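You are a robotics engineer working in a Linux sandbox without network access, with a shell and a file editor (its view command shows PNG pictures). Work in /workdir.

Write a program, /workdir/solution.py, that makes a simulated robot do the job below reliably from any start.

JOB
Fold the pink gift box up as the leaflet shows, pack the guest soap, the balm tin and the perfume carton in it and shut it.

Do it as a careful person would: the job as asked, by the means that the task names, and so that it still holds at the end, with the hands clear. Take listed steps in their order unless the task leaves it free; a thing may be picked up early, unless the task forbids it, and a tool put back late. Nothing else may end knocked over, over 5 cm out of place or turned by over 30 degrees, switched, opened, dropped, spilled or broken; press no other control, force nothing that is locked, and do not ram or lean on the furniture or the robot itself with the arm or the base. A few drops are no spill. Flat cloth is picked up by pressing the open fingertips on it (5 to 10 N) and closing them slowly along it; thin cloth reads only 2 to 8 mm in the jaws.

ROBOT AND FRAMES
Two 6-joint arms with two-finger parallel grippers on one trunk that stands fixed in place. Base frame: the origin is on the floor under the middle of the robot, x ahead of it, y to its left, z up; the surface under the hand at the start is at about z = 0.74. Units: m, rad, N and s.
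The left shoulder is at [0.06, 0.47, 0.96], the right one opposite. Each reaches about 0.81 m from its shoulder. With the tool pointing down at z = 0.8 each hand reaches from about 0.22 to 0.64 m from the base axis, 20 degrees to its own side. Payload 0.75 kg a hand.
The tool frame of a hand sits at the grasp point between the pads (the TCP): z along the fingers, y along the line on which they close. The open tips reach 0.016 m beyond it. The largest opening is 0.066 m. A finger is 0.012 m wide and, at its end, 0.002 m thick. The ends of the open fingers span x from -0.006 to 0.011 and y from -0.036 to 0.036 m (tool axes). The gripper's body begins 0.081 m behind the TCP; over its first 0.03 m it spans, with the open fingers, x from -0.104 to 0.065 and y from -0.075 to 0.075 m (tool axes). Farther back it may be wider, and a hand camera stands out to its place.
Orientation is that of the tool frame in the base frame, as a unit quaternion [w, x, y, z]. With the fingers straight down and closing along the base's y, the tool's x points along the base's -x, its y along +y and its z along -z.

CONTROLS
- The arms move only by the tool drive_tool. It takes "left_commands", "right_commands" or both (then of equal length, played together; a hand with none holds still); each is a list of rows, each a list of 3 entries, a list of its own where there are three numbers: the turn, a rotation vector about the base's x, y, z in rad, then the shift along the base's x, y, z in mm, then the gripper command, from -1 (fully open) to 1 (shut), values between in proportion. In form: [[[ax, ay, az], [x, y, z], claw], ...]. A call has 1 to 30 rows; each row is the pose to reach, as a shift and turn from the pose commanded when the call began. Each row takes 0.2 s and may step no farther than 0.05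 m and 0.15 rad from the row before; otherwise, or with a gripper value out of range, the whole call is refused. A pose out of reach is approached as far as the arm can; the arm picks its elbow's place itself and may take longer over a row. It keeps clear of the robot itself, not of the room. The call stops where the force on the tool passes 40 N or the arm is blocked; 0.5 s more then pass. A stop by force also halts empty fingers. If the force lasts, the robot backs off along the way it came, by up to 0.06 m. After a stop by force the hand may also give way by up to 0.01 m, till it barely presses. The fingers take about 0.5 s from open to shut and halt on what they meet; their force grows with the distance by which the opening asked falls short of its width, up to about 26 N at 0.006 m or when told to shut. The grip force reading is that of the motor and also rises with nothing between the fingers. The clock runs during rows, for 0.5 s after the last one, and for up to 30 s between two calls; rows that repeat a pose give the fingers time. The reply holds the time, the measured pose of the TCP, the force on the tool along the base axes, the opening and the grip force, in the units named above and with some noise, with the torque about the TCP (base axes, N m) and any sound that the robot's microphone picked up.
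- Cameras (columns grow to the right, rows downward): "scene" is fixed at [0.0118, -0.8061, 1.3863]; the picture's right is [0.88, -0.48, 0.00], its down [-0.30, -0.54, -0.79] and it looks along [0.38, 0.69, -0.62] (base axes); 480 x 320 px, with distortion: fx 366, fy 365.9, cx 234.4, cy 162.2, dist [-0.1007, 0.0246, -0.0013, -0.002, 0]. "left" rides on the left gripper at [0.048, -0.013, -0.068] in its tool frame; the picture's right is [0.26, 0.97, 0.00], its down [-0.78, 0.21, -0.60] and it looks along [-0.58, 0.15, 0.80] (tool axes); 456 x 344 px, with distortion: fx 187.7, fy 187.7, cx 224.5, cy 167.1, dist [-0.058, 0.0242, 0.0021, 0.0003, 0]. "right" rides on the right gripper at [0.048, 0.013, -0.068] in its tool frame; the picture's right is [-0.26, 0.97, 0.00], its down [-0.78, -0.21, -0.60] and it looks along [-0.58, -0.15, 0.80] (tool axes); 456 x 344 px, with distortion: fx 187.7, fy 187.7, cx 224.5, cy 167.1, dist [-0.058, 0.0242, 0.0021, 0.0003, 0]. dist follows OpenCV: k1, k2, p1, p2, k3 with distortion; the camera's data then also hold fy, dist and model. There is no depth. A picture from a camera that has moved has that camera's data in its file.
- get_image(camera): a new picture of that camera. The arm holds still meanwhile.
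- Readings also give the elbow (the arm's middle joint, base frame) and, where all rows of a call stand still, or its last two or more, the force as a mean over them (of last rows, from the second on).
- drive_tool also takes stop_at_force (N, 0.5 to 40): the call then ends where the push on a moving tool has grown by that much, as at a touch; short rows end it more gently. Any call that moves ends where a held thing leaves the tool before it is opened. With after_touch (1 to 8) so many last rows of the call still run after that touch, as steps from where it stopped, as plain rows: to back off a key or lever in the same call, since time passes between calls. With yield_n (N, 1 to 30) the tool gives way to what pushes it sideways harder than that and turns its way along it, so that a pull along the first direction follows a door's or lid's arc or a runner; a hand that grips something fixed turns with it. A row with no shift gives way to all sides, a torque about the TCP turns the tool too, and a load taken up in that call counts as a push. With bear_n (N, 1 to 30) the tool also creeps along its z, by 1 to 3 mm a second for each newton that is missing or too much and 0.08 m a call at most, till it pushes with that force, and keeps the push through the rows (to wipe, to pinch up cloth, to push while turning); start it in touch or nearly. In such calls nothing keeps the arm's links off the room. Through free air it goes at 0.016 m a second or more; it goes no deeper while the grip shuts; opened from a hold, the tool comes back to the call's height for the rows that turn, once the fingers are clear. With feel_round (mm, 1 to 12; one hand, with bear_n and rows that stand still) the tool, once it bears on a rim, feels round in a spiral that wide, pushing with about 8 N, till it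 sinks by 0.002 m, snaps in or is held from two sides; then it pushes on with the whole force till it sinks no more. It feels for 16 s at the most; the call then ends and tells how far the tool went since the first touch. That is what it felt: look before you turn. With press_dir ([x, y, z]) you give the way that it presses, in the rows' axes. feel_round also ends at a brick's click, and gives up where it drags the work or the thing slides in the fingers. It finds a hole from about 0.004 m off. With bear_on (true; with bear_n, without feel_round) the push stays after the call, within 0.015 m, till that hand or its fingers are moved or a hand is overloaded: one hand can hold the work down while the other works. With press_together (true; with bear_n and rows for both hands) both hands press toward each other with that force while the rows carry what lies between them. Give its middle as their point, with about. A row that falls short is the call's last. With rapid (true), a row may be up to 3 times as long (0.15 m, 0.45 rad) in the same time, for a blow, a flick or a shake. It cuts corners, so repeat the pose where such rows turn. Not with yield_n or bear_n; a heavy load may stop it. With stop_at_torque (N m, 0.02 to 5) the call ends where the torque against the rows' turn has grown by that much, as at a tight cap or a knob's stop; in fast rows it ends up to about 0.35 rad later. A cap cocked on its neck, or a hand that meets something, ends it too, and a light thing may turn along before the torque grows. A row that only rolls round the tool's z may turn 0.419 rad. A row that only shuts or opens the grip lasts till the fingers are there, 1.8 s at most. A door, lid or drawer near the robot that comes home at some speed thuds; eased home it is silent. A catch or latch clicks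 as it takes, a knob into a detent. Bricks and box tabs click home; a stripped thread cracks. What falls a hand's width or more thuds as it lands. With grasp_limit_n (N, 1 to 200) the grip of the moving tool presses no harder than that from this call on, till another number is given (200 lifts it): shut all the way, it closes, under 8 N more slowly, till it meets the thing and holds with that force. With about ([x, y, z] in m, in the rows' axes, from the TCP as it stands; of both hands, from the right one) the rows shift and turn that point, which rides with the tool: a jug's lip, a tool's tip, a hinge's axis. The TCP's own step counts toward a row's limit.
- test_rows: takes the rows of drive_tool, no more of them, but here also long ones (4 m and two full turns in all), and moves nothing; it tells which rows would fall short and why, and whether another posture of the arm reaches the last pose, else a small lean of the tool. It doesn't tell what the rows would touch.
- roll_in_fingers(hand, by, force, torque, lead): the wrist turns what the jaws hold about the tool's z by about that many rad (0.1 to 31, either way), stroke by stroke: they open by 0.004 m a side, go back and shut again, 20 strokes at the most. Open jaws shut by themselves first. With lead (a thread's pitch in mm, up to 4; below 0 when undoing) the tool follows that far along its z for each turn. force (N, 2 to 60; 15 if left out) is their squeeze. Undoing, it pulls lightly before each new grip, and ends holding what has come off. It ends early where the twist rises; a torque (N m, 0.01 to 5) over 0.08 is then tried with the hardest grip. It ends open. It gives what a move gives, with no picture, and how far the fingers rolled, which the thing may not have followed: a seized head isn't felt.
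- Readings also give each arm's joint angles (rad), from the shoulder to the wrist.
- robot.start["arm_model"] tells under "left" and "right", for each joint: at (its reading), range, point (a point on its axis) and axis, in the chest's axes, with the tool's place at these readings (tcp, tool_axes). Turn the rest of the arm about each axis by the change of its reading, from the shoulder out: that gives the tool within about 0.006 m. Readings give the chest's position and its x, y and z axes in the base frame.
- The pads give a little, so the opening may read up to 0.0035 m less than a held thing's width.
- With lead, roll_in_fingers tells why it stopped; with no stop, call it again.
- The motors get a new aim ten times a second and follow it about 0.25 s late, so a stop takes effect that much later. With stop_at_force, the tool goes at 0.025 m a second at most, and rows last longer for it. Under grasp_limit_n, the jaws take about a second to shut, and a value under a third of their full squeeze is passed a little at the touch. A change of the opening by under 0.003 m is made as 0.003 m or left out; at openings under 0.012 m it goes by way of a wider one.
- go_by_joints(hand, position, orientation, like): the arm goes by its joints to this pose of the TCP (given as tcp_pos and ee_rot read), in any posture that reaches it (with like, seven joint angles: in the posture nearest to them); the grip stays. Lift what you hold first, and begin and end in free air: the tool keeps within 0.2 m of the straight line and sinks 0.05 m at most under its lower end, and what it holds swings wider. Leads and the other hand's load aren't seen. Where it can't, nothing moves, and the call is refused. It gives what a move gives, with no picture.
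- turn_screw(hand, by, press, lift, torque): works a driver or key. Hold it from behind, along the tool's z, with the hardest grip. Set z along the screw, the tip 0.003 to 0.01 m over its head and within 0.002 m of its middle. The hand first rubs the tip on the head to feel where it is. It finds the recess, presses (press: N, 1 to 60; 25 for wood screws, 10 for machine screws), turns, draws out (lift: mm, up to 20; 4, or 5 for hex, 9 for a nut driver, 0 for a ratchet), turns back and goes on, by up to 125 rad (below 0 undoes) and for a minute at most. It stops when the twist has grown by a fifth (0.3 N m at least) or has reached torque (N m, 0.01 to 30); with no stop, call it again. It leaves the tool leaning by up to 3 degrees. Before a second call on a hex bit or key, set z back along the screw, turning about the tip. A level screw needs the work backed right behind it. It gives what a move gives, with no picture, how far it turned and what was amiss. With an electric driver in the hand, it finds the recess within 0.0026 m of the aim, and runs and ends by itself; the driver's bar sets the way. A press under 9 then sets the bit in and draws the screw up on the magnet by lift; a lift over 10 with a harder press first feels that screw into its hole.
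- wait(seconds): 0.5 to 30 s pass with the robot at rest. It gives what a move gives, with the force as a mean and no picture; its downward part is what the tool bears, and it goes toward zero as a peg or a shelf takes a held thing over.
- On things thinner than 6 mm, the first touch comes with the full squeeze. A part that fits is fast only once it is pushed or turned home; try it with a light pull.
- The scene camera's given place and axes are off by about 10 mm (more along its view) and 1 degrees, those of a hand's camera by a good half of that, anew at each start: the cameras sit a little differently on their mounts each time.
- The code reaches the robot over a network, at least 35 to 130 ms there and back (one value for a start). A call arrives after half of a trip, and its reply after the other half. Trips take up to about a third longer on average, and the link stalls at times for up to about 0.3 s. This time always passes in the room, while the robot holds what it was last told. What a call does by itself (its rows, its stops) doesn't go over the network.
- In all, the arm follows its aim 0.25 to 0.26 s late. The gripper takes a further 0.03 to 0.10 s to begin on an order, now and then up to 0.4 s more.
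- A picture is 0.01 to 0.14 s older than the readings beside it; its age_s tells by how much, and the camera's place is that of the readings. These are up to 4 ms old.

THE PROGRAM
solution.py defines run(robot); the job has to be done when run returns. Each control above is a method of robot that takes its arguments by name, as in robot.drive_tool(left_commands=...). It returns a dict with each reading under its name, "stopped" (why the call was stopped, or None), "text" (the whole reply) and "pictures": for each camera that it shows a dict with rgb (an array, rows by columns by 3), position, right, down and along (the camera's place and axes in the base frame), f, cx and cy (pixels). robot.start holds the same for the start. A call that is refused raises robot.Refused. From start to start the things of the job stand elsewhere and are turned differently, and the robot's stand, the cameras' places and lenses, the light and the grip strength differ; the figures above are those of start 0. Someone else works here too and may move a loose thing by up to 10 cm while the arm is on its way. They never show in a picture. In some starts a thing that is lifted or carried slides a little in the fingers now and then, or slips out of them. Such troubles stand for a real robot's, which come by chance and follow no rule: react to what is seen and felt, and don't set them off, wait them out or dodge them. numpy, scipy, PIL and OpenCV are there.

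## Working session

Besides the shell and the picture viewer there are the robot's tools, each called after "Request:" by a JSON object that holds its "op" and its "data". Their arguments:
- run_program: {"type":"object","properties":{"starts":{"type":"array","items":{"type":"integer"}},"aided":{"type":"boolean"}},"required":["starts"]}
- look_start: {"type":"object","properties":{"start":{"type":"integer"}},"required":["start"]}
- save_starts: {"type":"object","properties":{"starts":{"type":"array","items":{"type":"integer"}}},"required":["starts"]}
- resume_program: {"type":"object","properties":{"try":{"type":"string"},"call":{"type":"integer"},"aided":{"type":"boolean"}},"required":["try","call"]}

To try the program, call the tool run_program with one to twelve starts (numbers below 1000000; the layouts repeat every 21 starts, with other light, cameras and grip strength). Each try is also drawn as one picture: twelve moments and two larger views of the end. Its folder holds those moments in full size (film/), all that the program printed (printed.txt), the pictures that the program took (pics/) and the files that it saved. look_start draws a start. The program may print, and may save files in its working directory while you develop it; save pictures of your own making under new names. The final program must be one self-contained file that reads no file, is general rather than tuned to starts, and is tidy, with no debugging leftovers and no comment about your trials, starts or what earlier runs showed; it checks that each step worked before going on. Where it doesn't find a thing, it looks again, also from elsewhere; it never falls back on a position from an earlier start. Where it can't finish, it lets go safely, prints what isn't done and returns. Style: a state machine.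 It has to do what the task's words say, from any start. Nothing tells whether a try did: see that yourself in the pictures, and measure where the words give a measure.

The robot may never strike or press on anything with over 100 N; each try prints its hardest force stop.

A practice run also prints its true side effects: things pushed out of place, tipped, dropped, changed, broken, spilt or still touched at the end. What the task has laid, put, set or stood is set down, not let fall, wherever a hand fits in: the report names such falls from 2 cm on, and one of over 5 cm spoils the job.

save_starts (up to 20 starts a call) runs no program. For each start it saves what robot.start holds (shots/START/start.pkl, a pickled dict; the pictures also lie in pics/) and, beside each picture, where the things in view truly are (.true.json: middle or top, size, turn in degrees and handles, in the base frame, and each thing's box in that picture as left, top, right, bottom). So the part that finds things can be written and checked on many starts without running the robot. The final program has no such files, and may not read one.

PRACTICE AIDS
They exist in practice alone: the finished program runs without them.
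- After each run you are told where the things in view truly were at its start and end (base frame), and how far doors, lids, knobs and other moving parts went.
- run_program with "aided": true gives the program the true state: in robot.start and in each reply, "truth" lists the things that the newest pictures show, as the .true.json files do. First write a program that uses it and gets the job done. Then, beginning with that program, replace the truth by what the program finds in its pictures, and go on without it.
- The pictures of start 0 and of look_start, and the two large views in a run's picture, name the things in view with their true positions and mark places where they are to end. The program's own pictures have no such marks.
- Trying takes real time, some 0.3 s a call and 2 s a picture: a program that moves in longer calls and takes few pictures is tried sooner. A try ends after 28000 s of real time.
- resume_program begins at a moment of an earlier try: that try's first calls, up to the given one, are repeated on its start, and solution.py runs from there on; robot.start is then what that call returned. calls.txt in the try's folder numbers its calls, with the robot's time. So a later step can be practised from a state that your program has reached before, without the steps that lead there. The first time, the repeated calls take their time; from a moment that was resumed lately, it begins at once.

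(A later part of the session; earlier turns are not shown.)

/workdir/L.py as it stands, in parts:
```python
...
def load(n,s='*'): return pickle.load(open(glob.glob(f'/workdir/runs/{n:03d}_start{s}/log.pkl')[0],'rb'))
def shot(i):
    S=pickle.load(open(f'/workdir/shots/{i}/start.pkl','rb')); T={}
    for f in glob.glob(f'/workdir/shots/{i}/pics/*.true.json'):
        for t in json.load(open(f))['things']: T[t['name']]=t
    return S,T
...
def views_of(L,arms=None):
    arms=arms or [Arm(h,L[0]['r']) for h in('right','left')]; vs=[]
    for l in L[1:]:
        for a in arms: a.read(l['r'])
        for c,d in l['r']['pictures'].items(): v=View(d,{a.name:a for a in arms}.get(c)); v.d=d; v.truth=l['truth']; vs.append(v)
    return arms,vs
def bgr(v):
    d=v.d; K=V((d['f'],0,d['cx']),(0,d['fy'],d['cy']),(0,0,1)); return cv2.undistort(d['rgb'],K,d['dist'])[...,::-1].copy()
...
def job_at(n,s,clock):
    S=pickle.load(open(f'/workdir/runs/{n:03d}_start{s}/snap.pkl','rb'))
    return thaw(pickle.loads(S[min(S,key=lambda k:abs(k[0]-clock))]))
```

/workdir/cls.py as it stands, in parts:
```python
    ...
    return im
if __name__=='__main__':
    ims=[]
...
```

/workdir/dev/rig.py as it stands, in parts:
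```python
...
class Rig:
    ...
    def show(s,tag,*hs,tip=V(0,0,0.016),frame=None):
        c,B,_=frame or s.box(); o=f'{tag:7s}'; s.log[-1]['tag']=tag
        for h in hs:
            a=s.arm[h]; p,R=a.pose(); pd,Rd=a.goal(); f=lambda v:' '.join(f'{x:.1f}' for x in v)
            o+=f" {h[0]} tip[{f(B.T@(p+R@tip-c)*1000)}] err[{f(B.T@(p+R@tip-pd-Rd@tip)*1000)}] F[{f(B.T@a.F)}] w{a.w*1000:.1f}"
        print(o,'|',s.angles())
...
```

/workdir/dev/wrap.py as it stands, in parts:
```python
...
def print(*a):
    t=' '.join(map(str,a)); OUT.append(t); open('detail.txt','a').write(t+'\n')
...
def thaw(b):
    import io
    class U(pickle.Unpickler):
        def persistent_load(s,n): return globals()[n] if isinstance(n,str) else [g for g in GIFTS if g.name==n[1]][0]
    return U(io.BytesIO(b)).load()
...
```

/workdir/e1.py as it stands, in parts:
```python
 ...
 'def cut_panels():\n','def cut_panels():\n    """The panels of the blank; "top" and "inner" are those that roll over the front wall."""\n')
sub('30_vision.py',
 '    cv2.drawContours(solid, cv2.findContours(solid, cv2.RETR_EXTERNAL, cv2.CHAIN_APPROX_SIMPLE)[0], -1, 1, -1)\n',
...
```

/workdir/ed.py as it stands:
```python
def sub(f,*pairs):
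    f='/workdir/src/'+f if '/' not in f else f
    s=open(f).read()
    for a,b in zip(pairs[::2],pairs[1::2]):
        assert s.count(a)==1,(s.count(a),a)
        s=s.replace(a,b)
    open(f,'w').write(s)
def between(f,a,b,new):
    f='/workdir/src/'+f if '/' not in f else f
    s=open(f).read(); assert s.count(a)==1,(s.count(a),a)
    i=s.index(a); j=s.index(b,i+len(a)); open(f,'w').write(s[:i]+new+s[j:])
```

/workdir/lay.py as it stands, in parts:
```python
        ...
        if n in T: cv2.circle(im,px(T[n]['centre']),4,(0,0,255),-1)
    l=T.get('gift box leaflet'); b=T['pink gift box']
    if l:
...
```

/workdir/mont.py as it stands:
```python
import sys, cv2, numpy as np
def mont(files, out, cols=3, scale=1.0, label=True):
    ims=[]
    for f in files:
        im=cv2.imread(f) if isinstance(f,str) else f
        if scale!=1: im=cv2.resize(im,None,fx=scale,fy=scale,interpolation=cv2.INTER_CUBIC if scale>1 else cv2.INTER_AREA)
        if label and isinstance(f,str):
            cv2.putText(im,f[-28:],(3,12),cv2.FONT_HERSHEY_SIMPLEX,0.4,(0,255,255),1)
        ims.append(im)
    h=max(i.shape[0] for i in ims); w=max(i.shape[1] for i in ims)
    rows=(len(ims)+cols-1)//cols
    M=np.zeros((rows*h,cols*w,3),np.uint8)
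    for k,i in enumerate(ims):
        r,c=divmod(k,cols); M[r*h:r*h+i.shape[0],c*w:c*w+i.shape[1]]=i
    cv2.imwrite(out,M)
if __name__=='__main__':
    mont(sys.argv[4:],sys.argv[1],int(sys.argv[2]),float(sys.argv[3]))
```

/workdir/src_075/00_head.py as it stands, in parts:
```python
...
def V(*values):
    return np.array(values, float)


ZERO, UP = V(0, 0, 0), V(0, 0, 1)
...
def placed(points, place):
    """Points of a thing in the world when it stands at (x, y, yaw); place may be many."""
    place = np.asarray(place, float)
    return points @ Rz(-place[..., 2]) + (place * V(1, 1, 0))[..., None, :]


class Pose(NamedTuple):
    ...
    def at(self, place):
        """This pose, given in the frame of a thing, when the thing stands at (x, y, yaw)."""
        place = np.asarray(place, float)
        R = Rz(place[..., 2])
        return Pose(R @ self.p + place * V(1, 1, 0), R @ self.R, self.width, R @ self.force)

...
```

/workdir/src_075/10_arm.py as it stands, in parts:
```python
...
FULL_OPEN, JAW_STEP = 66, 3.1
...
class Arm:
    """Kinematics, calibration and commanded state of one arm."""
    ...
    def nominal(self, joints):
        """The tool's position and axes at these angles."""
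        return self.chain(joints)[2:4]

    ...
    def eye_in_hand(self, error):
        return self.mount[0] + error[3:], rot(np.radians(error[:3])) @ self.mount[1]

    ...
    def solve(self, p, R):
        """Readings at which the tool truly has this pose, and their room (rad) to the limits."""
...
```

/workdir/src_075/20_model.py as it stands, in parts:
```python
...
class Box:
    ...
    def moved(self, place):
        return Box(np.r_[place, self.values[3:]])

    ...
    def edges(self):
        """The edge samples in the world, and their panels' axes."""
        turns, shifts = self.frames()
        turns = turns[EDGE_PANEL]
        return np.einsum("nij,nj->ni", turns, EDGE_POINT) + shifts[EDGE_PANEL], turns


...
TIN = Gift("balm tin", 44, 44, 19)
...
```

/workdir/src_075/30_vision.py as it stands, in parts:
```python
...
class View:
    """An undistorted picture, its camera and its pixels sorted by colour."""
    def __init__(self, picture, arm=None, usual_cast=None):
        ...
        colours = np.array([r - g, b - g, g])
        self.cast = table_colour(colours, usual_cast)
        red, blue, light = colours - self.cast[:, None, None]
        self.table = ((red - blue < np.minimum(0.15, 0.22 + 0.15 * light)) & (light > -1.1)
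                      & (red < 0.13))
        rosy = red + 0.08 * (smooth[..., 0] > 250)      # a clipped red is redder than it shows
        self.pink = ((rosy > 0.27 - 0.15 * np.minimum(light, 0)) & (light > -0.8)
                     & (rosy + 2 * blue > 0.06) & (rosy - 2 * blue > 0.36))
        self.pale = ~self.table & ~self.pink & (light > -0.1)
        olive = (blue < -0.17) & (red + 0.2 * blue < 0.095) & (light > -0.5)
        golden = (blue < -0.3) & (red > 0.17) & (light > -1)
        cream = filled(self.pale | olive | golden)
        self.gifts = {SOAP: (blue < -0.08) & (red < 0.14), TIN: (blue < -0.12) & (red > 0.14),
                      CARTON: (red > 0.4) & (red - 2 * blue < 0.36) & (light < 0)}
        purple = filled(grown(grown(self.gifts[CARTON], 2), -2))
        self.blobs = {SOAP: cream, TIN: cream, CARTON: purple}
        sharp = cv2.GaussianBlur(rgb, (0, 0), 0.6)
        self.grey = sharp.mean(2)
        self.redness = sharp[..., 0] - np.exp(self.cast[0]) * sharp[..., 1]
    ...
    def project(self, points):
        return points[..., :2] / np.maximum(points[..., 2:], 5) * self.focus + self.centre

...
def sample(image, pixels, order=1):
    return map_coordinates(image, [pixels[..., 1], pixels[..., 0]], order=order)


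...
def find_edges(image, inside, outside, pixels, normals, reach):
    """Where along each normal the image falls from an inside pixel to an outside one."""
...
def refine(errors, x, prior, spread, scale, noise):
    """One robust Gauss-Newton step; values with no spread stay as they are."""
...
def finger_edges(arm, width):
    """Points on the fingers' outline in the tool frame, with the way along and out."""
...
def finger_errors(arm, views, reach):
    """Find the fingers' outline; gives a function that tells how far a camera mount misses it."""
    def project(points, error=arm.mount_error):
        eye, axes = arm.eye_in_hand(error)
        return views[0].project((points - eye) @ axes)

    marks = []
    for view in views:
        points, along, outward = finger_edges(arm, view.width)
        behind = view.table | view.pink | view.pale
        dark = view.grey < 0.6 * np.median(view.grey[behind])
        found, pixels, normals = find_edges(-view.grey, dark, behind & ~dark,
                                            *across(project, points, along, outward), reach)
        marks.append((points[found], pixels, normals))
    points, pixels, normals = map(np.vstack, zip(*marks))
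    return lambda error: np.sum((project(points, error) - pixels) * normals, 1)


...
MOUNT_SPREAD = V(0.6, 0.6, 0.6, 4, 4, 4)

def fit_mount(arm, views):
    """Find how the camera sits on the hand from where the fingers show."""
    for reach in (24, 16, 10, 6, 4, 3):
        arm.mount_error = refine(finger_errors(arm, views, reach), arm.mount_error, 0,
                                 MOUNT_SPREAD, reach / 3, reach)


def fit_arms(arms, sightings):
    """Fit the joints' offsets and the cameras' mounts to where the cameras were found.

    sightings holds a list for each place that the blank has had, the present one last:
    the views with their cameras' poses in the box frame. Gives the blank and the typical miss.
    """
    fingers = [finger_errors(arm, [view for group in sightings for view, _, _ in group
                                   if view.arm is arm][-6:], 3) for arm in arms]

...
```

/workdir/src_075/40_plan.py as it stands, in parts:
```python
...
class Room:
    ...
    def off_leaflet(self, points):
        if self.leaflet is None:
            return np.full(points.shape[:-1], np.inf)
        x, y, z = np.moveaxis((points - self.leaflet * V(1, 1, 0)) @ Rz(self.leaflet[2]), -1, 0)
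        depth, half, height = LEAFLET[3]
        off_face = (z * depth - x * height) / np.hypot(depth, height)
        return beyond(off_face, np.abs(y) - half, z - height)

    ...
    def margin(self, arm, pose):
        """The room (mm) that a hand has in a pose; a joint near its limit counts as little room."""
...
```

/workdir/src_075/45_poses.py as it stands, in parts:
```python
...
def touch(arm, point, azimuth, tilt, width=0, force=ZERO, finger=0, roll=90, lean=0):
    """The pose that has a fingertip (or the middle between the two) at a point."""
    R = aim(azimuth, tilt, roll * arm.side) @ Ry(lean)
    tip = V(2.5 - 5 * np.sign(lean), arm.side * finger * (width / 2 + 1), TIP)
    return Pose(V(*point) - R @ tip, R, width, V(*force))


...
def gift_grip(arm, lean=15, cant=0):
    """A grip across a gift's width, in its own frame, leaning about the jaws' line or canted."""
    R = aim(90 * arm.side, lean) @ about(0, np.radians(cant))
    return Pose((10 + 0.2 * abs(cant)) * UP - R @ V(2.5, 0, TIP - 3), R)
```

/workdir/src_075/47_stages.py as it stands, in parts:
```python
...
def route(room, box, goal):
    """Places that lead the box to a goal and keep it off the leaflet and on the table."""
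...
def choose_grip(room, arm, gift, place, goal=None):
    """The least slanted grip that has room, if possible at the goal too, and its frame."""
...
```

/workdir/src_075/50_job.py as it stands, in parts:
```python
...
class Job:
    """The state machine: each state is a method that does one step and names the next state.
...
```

```bash
cd /workdir && cat > t.py <<'P'
from L import *
j=job_at(77,202,140)
print(j.box.place,[s.box.place for s in j.stages], j.room.leaflet)
st=j.stages[0]
for pl in (st.box.place,j.box.place):
    print(np.array([j.room.margin(a,p.at(pl)) for a,p in st.poses]))
print(np.array(route(j.room,j.box,st.box.place)))
pts=j.box.moved(ZERO).edges()[0]
print(j.room.off_leaflet(placed(pts,j.box.place)).min(), j.room.off_leaflet(placed(pts,st.box.place)).min())
S,T=shot(13); print({k:v for k,v in T['gift box leaflet'].items()} if 'gift box leaflet' in T else None)
j0=job_at(77,202,44)
g,p=choose_grip(j0.room,j0.left,TIN,j0.gifts[TIN]); print(g,p,j0.room.margin(j0.left,g.at(p)), g.at(p).R)
j=job_at(75,139,140); print([s.box.place for s in j.stages], j.room.leaflet)
P
python3 t.py; python3 mont.py v.png 4 1 runs/076_start202/pics/{041,056,058,074,076,092,094,109}_left.png
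```

```text
[400.   0. -90.] [array([400.,   0., -90.]), array([400.,   0.,   0.]), array([390.,   0., -90.]), array([380., -15.,   0.]), array([390.,   0., -90.]), array([380., -15.,   0.])] [ 676.  -130.   -10.5]
[ 58.8  66.8  64.6  52.   38.4 109.8  59.5  92.4  34.8  85.6  62.8  70.7  68.6  48.   39.1 113.7  60.2  96.3  34.8  89.5  94.4]
[ 58.8  66.8  64.6  52.   38.4 109.8  59.5  92.4  34.8  85.6  62.8  70.7  68.6  48.   39.1 113.7  60.2  96.3  34.8  89.5  94.4]
[[400.   0. -90.]
 [400.   0. -90.]]
49.388452303811924 49.388452303811924
None
Pose(p=array([-0. ,  4.6, 22.9]), R=array([[-0. ,  1. ,  0. ],
       [ 0.9,  0. , -0.5],
       [-0.5,  0. , -0.9]]), width=0, force=array([0., 0., 0.])) [608.3 127.9  59. ] 50.56088167657905 [[-0.7  0.5  0.4]
 [ 0.4  0.9 -0.3]
 [-0.5  0.  -0.9]]
[array([400.,   0., -90.]), array([400.,   0.,   0.]), array([390.,   0., -90.]), array([380., -15.,   0.]), array([390.,   0., -90.]), array([380., -15.,   0.])] [ 678.  -138.   -10.5]
```

```bash
cd /workdir && cat > cz.py <<'P'
from L import *
# z error of the survey calibration against the sharpened one
seen=set()
for d in sorted(glob.glob('runs/0[5-9]*/snap.pkl'),reverse=True):
    n,s=d.split('/')[1].split('_start'); n=int(n); s=int(s)
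    if s in seen or n<56: continue
    try:
        S=pickle.load(open(d,'rb')); ks=[k for k in sorted(S) if S[k]]
        if ks[0][0]>1: continue
        js=[thaw(pickle.loads(S[k])) for k in ks[1:40]]
    except Exception as e: continue
    a=[j for j in js if j.stages][0]; b=[j for j in js if j.state=='sides']
    if not b: continue
    b=b[0]; seen.add(s); o=''
    for A,B in zip(a.arms,b.arms):
        zs=[]
        for pose in (touch(A,(420,-78*A.side,4),75*A.side,28), gift_grip(A,30).at((600,-130*A.side,-55*A.side))):
            q=A.solve(pose.p,pose.R)[0]; zs.append(B.nominal(q+B.offset)[0][2]-pose.p[2])
        o+=f' | z{np.array(zs)} off{np.degrees(B.offset)}'
    print(n,s,' '.join(o.split()))
P
python3 cz.py
```

```text
77 207 | z[1.4 1.3] off[-2. -0.8 0.8 4.4 2.4 -1.7] | z[-0.6 -0.8] off[ 0.9 -0.5 -0.2 -3.2 2. 3.4]
77 200 | z[-0.7 -0.8] off[-1. 0. -0.2 1.3 0.4 -0.3] | z[1.1 1.2] off[-1.1 -0.2 0.5 1.5 -3.3 1.1]
75 146 | z[1.3 1.6] off[ 1.1 -0.2 0.4 -1.4 -2.4 1. ] | z[ 0. -0.3] off[ 0.1 -0.4 0.4 0.8 -0.2 1.3]
75 139 | z[1. 1.2] off[ 0.7 0.1 0.6 -2.4 1.9 2.3] | z[0.7 0.7] off[-2. -0.1 0.3 4.2 0.4 0.2]
75 138 | z[0.5 0.5] off[ 0.7 -0.2 0.2 -2.2 2.5 1.1] | z[0.6 0.7] off[ 1. -0.4 0.7 -3.9 0.9 -2.1]
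75 136 | z[ 0.1 -0.1] off[ 1. 0.1 0.1 -2.9 -0. -1. ] | z[1.5 1.9] off[ 1.7 -0.7 0.6 -4.3 1.1 3.4]
75 134 | z[-0.2 0. ] off[-1.3 -0.5 0.5 5. -1.1 1.5] | z[1.8 1.9] off[ 1.9 -1. 1.1 -2.9 1.4 0.3]
75 131 | z[-0.1 -0.2] off[ 0.6 -0.4 0.6 -2.6 -0.9 -1.9] | z[-0. 0.3] off[-0.5 -0.2 0.4 -0.6 -2.4 -3.6]
75 129 | z[0.4 0.7] off[-0.6 -0.5 0.2 2.8 -0.8 2.4] | z[0.2 0.2] off[-0.1 -0.3 0.3 0.3 -0.5 1.1]
75 128 | z[0.4 0.6] off[ 0.3 0.1 0. 1.3 -3.6 -0.7] | z[1. 1.] off[ 0.6 -0.2 0.2 0.4 0.1 -0.8]
75 126 | z[0.7 1.1] off[-0.8 -0.4 0.8 0.6 1.3 -1. ] | z[0.5 0.8] off[-1.3 0.2 -0.1 2.2 -0.8 -0.9]
74 142 | z[1.5 1.7] off[-0. -0.9 1.1 -0.1 -0.3 -1.5] | z[1.1 1.2] off[ 1.4 -0.6 0.5 -4.9 0.2 -4.2]
74 140 | z[0.8 0.9] off[-0.8 -0.4 0.6 0.4 1.5 -1.2] | z[1. 1.3] off[ 0.6 -0.7 0.8 -3.4 -1.2 -1.9]
74 132 | z[0.2 0.6] off[-1.2 -0.1 0.3 0.9 2.9 3.2] | z[0.5 0.5] off[-1.2 -0.2 -0. 0.8 -0.3 -2.4]
74 127 | z[-1.9 -2. ] off[ 1.9 0.2 0.2 -4.1 0.5 -0.3] | z[2.2 2.4] off[ 0.9 -0.7 0.5 -2.6 2.5 -2.4]
72 114 | z[ 0. -0.4] off[ 1.1 0.1 0.2 -3.9 1. 1.8] | z[0.3 0.4] off[-1.1 -0.3 0.2 0.6 -1.3 1.5]
72 1121 | z[1.2 1.4] off[-1.3 -0.5 0.6 5.2 -1. 1.3] | z[1. 0.9] off[ 1.6 -0.9 1. -2.8 1.4 0. ]
72 1089 | z[2.2 2.6] off[-1.7 -0.8 0.9 4.4 2.6 -1.2] | z[-1.3 -1.6] off[ 0.8 -0.6 0.1 -3.5 2.1 3.8]
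72 1074 | z[0.6 0.5] off[-0.5 -0.5 0.2 2.5 -1.2 2.5] | z[0.9 1. ] off[ 0. -0.3 0.3 0. -0.5 1.1]
72 1059 | z[-0.1 -0.2] off[ 1.3 -0.2 0.3 -4.4 0.5 2.3] | z[0.2 0.5] off[-0.9 -0.2 0.1 0.2 -1. 1.8]
72 1048 | z[1.6 2.1] off[-0.3 -0.4 0.5 0.2 -1.1 -0.3] | z[-0.3 -0.1] off[-0.3 0.1 -0.3 -0.7 -2.7 1.1]
72 1015 | z[1.1 1.3] off[-0.2 -0.6 0.6 2. 1.4 3.2] | z[0.5 1. ] off[-0. -0.4 0.7 0.2 1.7 -2.1]
72 1012 | z[6.7 7.5] off[-1.3 0.2 -0.1 4.1 -0.6 1.4] | z[1.5 1.7] off[-0.2 -0. 0.2 0.9 -0.3 0.3]
62 7 | z[0.6 0.7] off[-0.4 -0.5 0.5 2. 1.3 3.3] | z[-0.2 -0.3] off[ 0. -0.5 0.6 0.4 1.3 -2.1]
62 33 | z[1. 1.] off[ 0.6 -0.3 0.3 -2.2 2.5 1. ] | z[-0. -0.1] off[ 1. -0.5 0.6 -3.8 0.8 -2.4]
62 24 | z[-0.2 -0.4] off[-0.5 -0.5 0.1 2.5 -1. 2.5] | z[0.5 0.6] off[ 0.1 -0.3 0.3 -0. -0.4 1.3]
62 21 | z[-0.3 -0.3] off[-0.8 -0.3 0.8 0.6 1.4 -0.8] | z[0.7 1.3] off[-1.2 0.3 -0.1 2. -0.7 -0.6]
62 2 | z[0.2 0.2] off[ 0.4 0. 0.1 1.1 -3.7 -0.3] | z[1.6 1.6] off[ 0.6 -0.3 0.3 0.3 0.1 -0.8]
62 18 | z[1.1 1.2] off[-1.9 -0.7 0.7 4.4 2.6 -1.4] | z[-0.9 -1.2] off[ 1. -0.5 -0.1 -3.5 1.9 4. ]
62 15 | z[0.1 0. ] off[ 0.4 -0.4 0.5 0.6 -0.3 -2. ] | z[-1. -1.3] off[ 2.2 -0.9 0.7 -5.1 2. -1.8]
62 13 | z[-0. 0.] off[ 0.7 -0. 0.7 -2.3 1.8 2.1] | z[-0.1 -0.4] off[-2. -0.2 0.5 4. 0.4 0.4]
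62 10 | z[-0.1 -0. ] off[ 0.9 0. 0.2 -2.7 0.2 -1. ] | z[2.1 2.7] off[ 1.6 -0.6 0.5 -4.5 1. 3.8]
58 9 | z[0.5 0.5] off[ 1.3 -0.3 0.5 -4.3 0.5 2.3] | z[0.5 0.5] off[-1. -0.3 0.2 0.4 -1.2 1.7]
58 6 | z[0.7 0.9] off[-1.1 -0.3 0.5 1. 2.6 3.2] | z[0.6 0.5] off[-1.3 -0.3 0. 1.1 -0.4 -2.9]
58 5 | z[-0. -0.3] off[ 0.7 -0.5 0.8 -2.7 -0.9 -1.8] | z[0.6 1.1] off[-0.5 -0.2 0.3 -0.8 -2.3 -3.5]
58 27 | z[1. 1.6] off[-1.1 -0.2 0.6 1.2 2.9 3.1] | z[ 0.2 -0. ] off[-1.4 -0.2 0. 0.8 -0.3 -2.5]
58 20 | z[1.3 1.6] off[ 1.2 -0.2 0.4 -1.4 -2.4 1.2] | z[0.4 0.7] off[ 0.1 -0.5 0.5 0.7 0.1 1.3]
58 12 | z[0.4 0.2] off[ 0.6 -0.3 0.3 -2.1 2.5 0.9] | z[ 0. -0.1] off[ 1. -0.5 0.7 -3.8 0.7 -2.3]
57 8 | z[0.7 1. ] off[-1.3 -0.7 0.6 4.7 -1.3 2. ] | z[1. 0.9] off[ 1.9 -0.9 1.1 -3. 1.4 0.4]
57 40 | z[1.2 1.1] off[-0.2 -0.8 0.8 -0.2 -1.8 0.4] | z[-0.7 -0.8] off[-0.2 0.1 -0.3 -0.4 -2.9 0.9]
57 37 | z[0.9 1. ] off[-0. -0.9 1.1 -0.4 -0.4 -1.1] | z[0.6 0.5] off[ 1.5 -0.6 0.3 -4.7 0.2 -4. ]
57 30 | z[-0.4 -0.4] off[ 1.3 -0.2 0.5 -4.2 0.6 2.2] | z[0.8 1.1] off[-0.9 -0.2 0.1 0.3 -1. 1.8]
57 26 | z[-0.4 -0.7] off[ 0.6 -0.4 0.6 -2.4 -0.6 -2.1] | z[-0.1 0.1] off[-0.5 -0.2 0.4 -0.7 -2.4 -3.4]
57 14 | z[-0.1 -0.2] off[-0.8 -0.3 0.6 0.4 1.5 -0.9] | z[ 0.2 -0.1] off[ 0.6 -0.7 0.7 -3.1 -1.4 -2. ]
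57 1 | z[-2.2 -2.6] off[ 1.7 0.2 0.1 -4. 0.3 -0.6] | z[1.2 0.7] off[ 1.1 -0.6 0.3 -2.6 2.4 -2.3]
56 4 | z[0.1 0.2] off[-1.3 -0.2 0. 4.2 -0.6 0.9] | z[0.1 0.3] off[-0.1 -0.2 0.4 1. -0.3 0.2]
56 3 | z[0.3 0.4] off[-0.8 -0.5 0.2 2.7 -1. 2.2] | z[ 0. -0.1] off[ 0. -0.2 0.1 0.2 -0.7 1.2]
56 17 | z[1.1 0.9] off[-1.3 -0.7 0.6 4.3 -0.6 -0.8] | z[-0.7 -0.6] off[ 0.2 -0.5 0.3 0.2 0.5 2.3]
56 11 | z[-0.1 0.1] off[-1.1 0.2 -0.3 1.5 0.6 -0.4] | z[1.4 1.8] off[-1.1 -0.2 0.4 1.5 -3.3 1.2]
56 0 | z[0.3 0.3] off[-0.7 -0.6 1. 0.4 1.3 -0.3] | z[0.7 1. ] off[-1.3 0. 0.1 2.2 -0.8 -1. ]
```

```bash
cd /workdir && cat > t.py <<'P'
from L import *
ims=[]
for n,s in((77,202),(72,1012)):
    j=job_at(n,s,44); L=load(n,s); arms,vs=views_of(L[:32],j.arms)
    for a in j.arms:
        print(s,a.name,a.mount_error,a.mount[0])
        views=[v for v in vs if v.arm is a]
        e=finger_errors(a,views[-6:],3)(a.mount_error); print(len(e),np.abs(e).mean())
        v=views[-1]; im=cv2.resize(bgr(v),None,fx=2,fy=2,interpolation=cv2.INTER_CUBIC); im=np.uint8(255*(im/255)**0.6)
        eye,axes=a.eye_in_hand(a.mount_error)
        for p in v.project((finger_edges(a,v.width)[0]-eye)@axes): cv2.circle(im,tuple(np.int32(2*p+.5)),2,(0,255,0),-1)
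        eye,axes=a.eye_in_hand(0*a.mount_error)
        for p in v.project((finger_edges(a,v.width)[0]-eye)@axes): cv2.circle(im,tuple(np.int32(2*p+.5)),1,(0,0,255),-1)
        ims.append(im[200:])
print([a.mount_error for a in job_at(72,1012,400).arms])
mont(ims,'v.png',2,0.9)
P
python3 t.py; grep -h CAL runs/07[2-7]*/detail.txt | grep -v ', ' | awk '{print $3}' | sort -n | tr '\n' ' '
```

```text
202 right [-0.5  1.   0.2  3.9  0.3 -6.9] [ 47.9  13.5 -68.5]
326 0.18550893044125466
202 left [ 0.3 -1.  -0.8 -8.9  4.1 -0.3] [ 47.7 -12.3 -67.8]
216 0.32383168683188673
1012 right [-0.2 -0.2 -1.  -6.8  3.   2.8] [ 47.8  13.  -68.3]
179 0.38178400582528704
1012 left [-0.7 -0.1 -0.2 -0.9  1.9 -3.2] [ 48.  -12.4 -67.4]
314 0.13772444810780396
[array([-0.4, -0.4, -0.4, -9.4,  4.6, 10.7]), array([-0.6, -0.1, -0.1, -0.8,  2.1, -3.3])]
0.8 0.86 0.91 0.92 0.92 0.97 0.98 1.02 1.02 1.04 1.05 1.05 1.07 1.1 1.11 1.13 1.14 1.16 1.16 1.18 1.18 1.19 1.2 1.21 1.28 1.28 1.29 1.31 1.71 
```

View /workdir/v.png

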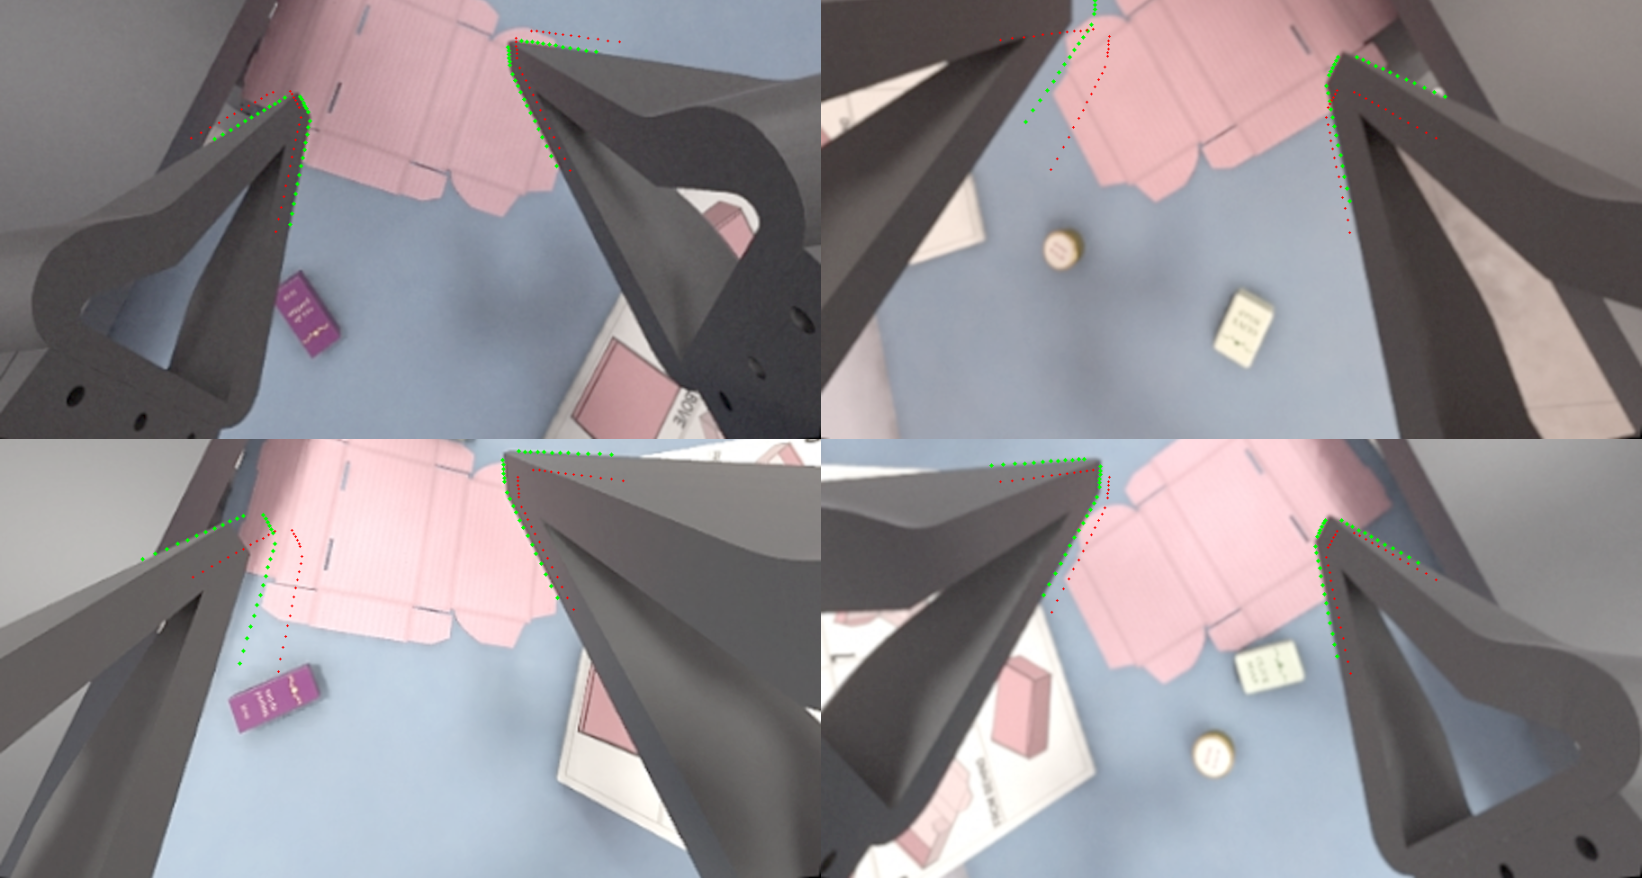

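```bash
cd /workdir && cat > fm.py <<'P'
from L import *
def fit(arm,views,guess,reaches=(24,16,10,6,4,3)):
    arm.mount_error=np.r_[ZERO,guess]
    for reach in reaches:
        errors=finger_errors(arm,views,reach)
        arm.mount_error=refine(errors,arm.mount_error,0,MOUNT_SPREAD,reach/3,reach)
    return np.count_nonzero(np.abs(errors(arm.mount_error))<1),arm.mount_error
R=[]; t0=time.time()
G=list(product((0,-8,8),repeat=3))
for i in list(range(21))+list(range(1000,1140)):
    S,T=shot(i)
    for h in('right','left'):
        a=Arm(h,S); v=View(S['pictures'][h],a)
        R.append((i,h,[fit(a,[v],g) for g in G],fit(a,[v],ZERO,(48,32,24,16,10,6,4,3))))
pickle.dump((G,R),open('fm.pkl','wb')); print(time.time()-t0)
P
python3 fm.py; cat > t.py <<'P'
from L import *
G,R=pickle.load(open('fm.pkl','rb'))
B=np.array([max(r[2],key=lambda f:f[0])[1] for r in R]); N=np.array([max(f[0] for f in r[2]) for r in R])
print(B.std(0),np.abs(B).max(0),np.percentile(N,[0,1,5,50]))
def bad(f): return [(r[0],r[1][0]) for r,b in zip(R,B) if norm((f(r)-b)[3:])>2.5]
print('single',bad(lambda r:r[2][0][1])); print('wide',bad(lambda r:r[3][1]))
idx=[k for k,g in enumerate(G) if all(g) or not any(g)]; print('corners',bad(lambda r:max([r[2][k] for k in idx],key=lambda f:f[0])[1]))
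ok=np.array([[norm((f[1]-b)[3:])<2.5 for f in r[2]] for r,b in zip(R,B)]); print(np.sort(ok.sum(1))[:20], np.sort(ok[:,idx].sum(1))[:20])
for k in np.argsort(-norm(B[:,3:],axis=1))[:8]: print(R[k][:2],B[k],N[k],ok[k].sum())
P
python3 t.py
```

```text
79.87685751914978
[0.3 0.2 0.2 3.7 3.2 4.1] [ 0.6  0.5  0.7 13.6  9.2  9.6] [13.  20.2 26.  61. ]
single [(16, 'l'), (1005, 'r'), (1013, 'r'), (1016, 'r'), (1053, 'r'), (1056, 'r'), (1060, 'r'), (1060, 'l'), (1067, 'r'), (1091, 'l'), (1124, 'r')]
wide [(1013, 'r'), (1016, 'r'), (1053, 'r'), (1060, 'r'), (1067, 'r'), (1091, 'l')]
corners [(1053, 'r')]
[ 2  2  3  3  5  6  6  8  8  8  9 10 10 11 11 12 12 14 14 15] [0 1 1 1 2 2 2 2 2 3 3 3 3 3 4 4 4 5 5 5]
(1053, 'right') [ -0.4  -0.5  -0.  -13.6   2.7   1.2] 58 2
(16, 'left') [ -0.   -0.4  -0.2 -12.5   2.2   5.7] 58 6
(1015, 'left') [-0.1 -0.2  0.  -8.3  2.4  9.6] 62 6
(1028, 'left') [  0.   -0.3   0.2 -10.1  -1.    6.9] 59 14
(1067, 'right') [-0.  -0.2 -0.1 -7.7 -0.9  9.1] 62 2
(1063, 'left') [ 0.2 -0.3  0.3 -3.3 -8.9 -7.1] 48 19
(1049, 'left') [-0.1 -0.4  0.2 -9.5  0.5  5.9] 62 17
(5, 'left') [ 0.2 -0.3 -0.2 -9.1 -0.3  6.2] 55 20
```

```bash
cd /workdir && python3 - <<'P'
from ed import *
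between('30_vision.py','def fit_mount(arm, views):','def fit_arms','''def fit_mount(arm, views):
    """Find how the camera sits on the hand from where the open fingers show."""
    (points, _, outward), (eye, axes) = finger_edges(arm, FULL_OPEN), arm.mount
    shifts = V(*product(np.arange(-18, 19, 1.5), repeat=3))
    backdrop = np.mean([view.backdrop for view in views], 0)
    outside, inside = (sample(backdrop, views[0].project((beside - eye - shifts[:, None]) @ axes))
                       for beside in (points + 2 * outward, points - 2 * outward))
    arm.mount_error = np.r_[ZERO, shifts[np.sum(outside - inside, 1).argmax()]]
    for reach in (10, 6, 4, 3):
        arm.mount_error = refine(finger_errors(arm, views, reach), arm.mount_error, 0,
                                 MOUNT_SPREAD, reach / 3, reach)


''')
sub('30_vision.py','''        behind = view.table | view.pink | view.pale
        dark = view.grey < 0.6 * np.median(view.grey[behind])
        found, pixels, normals = find_edges(-view.grey, dark, behind & ~dark,
''','''        dark = view.grey < 0.6 * np.median(view.grey[view.backdrop])
        found, pixels, normals = find_edges(-view.grey, dark, view.backdrop & ~dark,
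''','''        self.pale = ~self.table & ~self.pink & (light > -0.1)
''','''        self.pale = ~self.table & ~self.pink & (light > -0.1)
        self.backdrop = self.table | self.pink | self.pale      # what the fingers show against
''')
P
cat > t.py <<'P'
from L import *
G,R=pickle.load(open('fm.pkl','rb')); t0=time.time()
for i,h,F,_ in R:
    n,b=max(F,key=lambda f:f[0]); S,T=shot(i); a=Arm(h,S); v=View(S['pictures'][h],a); fit_mount(a,[v])
    m=np.count_nonzero(np.abs(finger_errors(a,[v],3)(a.mount_error))<1)
    if norm((a.mount_error-b)[3:])>2: print(i,h,n,b,m,a.mount_error)
print(time.time()-t0)
P
python3 t.py
cat > sv.py <<'P'
# replay the survey of logged runs with the present src
from L import *
class Done(BaseException): pass
def survey(n,s):
    L=load(n,s)
    class R:
        Refused=type('Refused',(Exception,),{}); start=L[0]['r']; i=0
        def __getattr__(self,tool):
            def f(**k):
                R.i+=1; assert L[R.i]['tool']==tool,(R.i,tool); return L[R.i]['r']
            return f
    j=Job(R()); j.survey(); return j,L
if __name__=='__main__':
  _f=fit_arms; M=[]
  def fit_arms(a,s): r=_f(a,s); M.append(r[1]); return r
  seen=set()
  for d in sorted(glob.glob('runs/0[6-9]*/log.pkl'),reverse=True):
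    n,s=d.split('/')[1].split('_start'); n=int(n); s=int(s)
    if s in seen or n not in (62,72,74,75,77): continue
    seen.add(s)
    try: j,L=survey(n,s)
    except Exception as e: print(n,s,repr(e)); continue
    b=job_at(n,s,400) if s!=202 else job_at(75,139,400); o=''
    for A,B in zip(j.arms,b.arms):
        pose=touch(A,(420,-78*A.side,4),75*A.side,28); q=A.solve(pose.p,pose.R)[0]
        vs=[v for v,_,_ in j.sightings[0] if v.arm is A]
        o+=f' | z {B.nominal(q+B.offset)[0][2]-pose.p[2]:5.1f} n {np.count_nonzero(np.abs(finger_errors(A,vs,3)(A.mount_error))<1)/len(vs):.0f}'
    print(n,s,round(M[-1],2),o,end=' ;; ' if len(seen)%2 else '\n')
P
python3 sv.py
```

```text
1002 left 13 [ 0.2 -0.1  0.2 -4.3 -4.5  0.3] 38 [  0.   -0.4   0.2 -15.1   4.8   6.1]
1011 left 16 [ 0.2 -0.2  0.2 -6.5 -5.7  0.1] 9 [-0.  -0.3  0.2 -9.9 -0.9 -2.9]
1013 right 27 [ 0.1 -0.3 -0.  -7.8 -4.6 -3.7] 33 [-0.1 -0.3  0.6 -9.1 -5.3 -2.4]
1018 right 35 [-0.2 -0.1  0.6 -5.1 -2.9  1.6] 56 [ 0.2 -0.1  0.1 -6.8 -5.3  7.8]
1026 left 42 [-0.  -0.1  0.3 -3.  -1.   0.5] 61 [ 0.4 -0.1 -0.1 -5.5 -2.1  7.3]
1037 right 21 [-0.   0.   0.1  0.1 -1.1  0.2] 50 [ 0.1  0.1  0.1 -2.9 -4.4 11.3]
1048 right 38 [-0.1 -0.1  0.4 -3.8 -3.3  0.5] 54 [ 0.4 -0.1 -0.2 -5.8 -6.   7.3]
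1073 right 21 [-0.1 -0.1  0.2 -3.3  0.1  0.3] 57 [ 0.1 -0.1  0.  -5.9 -3.4 10.9]
1083 right 34 [ 0.3 -0.  -0.3 -2.8 -3.7  2.6] 38 [ 0.2 -0.  -0.  -4.3 -2.8  6.8]
1088 right 25 [-0.1 -0.1 -0.  -2.   0.8  0.2] 35 [ 0.4 -0.1 -0.3 -4.  -5.9  2.5]
1091 right 39 [ 0.3 -0.1 -0.6 -4.  -0.5  1.8] 60 [-0.1 -0.1 -0.2 -6.4  0.7  8.4]
1091 left 24 [ 0.2 -0.1  0.1 -2.  -4.4  1.2] 25 [-0.2 -0.1 -0.1 -1.6  5.3  0.6]
1110 right 24 [ 0.  -0.2  0.  -3.5 -3.3 -2. ] 46 [ 0.1 -0.2  0.5 -8.2 -7.6  8.1]
1120 right 21 [-0.  -0.1  0.1 -1.8 -2.9 -1.1] 47 [ 0.1 -0.2  0.6 -6.6 -7.2  8.6]
1124 right 22 [-0.1 -0.   0.4 -2.  -4.7  0.5] 48 [ 0.2 -0.1  0.3 -4.2 -7.3  9. ]
1126 left 42 [-0.3 -0.1  0.3 -2.2  1.9  1.8] 58 [ 0.2 -0.1 -0.3 -4.8  0.5  8.8]
1127 right 22 [-0.1 -0.3 -0.1 -6.1 -0.7 -1.9] 45 [ -0.1  -0.3   0.6 -11.2  -5.5   8.9]
1132 right 40 [ 0.3 -0.2 -0.4 -5.7 -1.3  0.4] 62 [-0.1 -0.2  0.1 -8.5  0.2  8.4]
50.0872585773468Traceback (most recent call last):
  File "/workdir/sv.py", line 28, in <module>
    print(n,s,round(M[-1],2),o,end=' ;; ' if len(seen)%2 else '\n')
                    ~^^^^
IndexError: list index out of range
```

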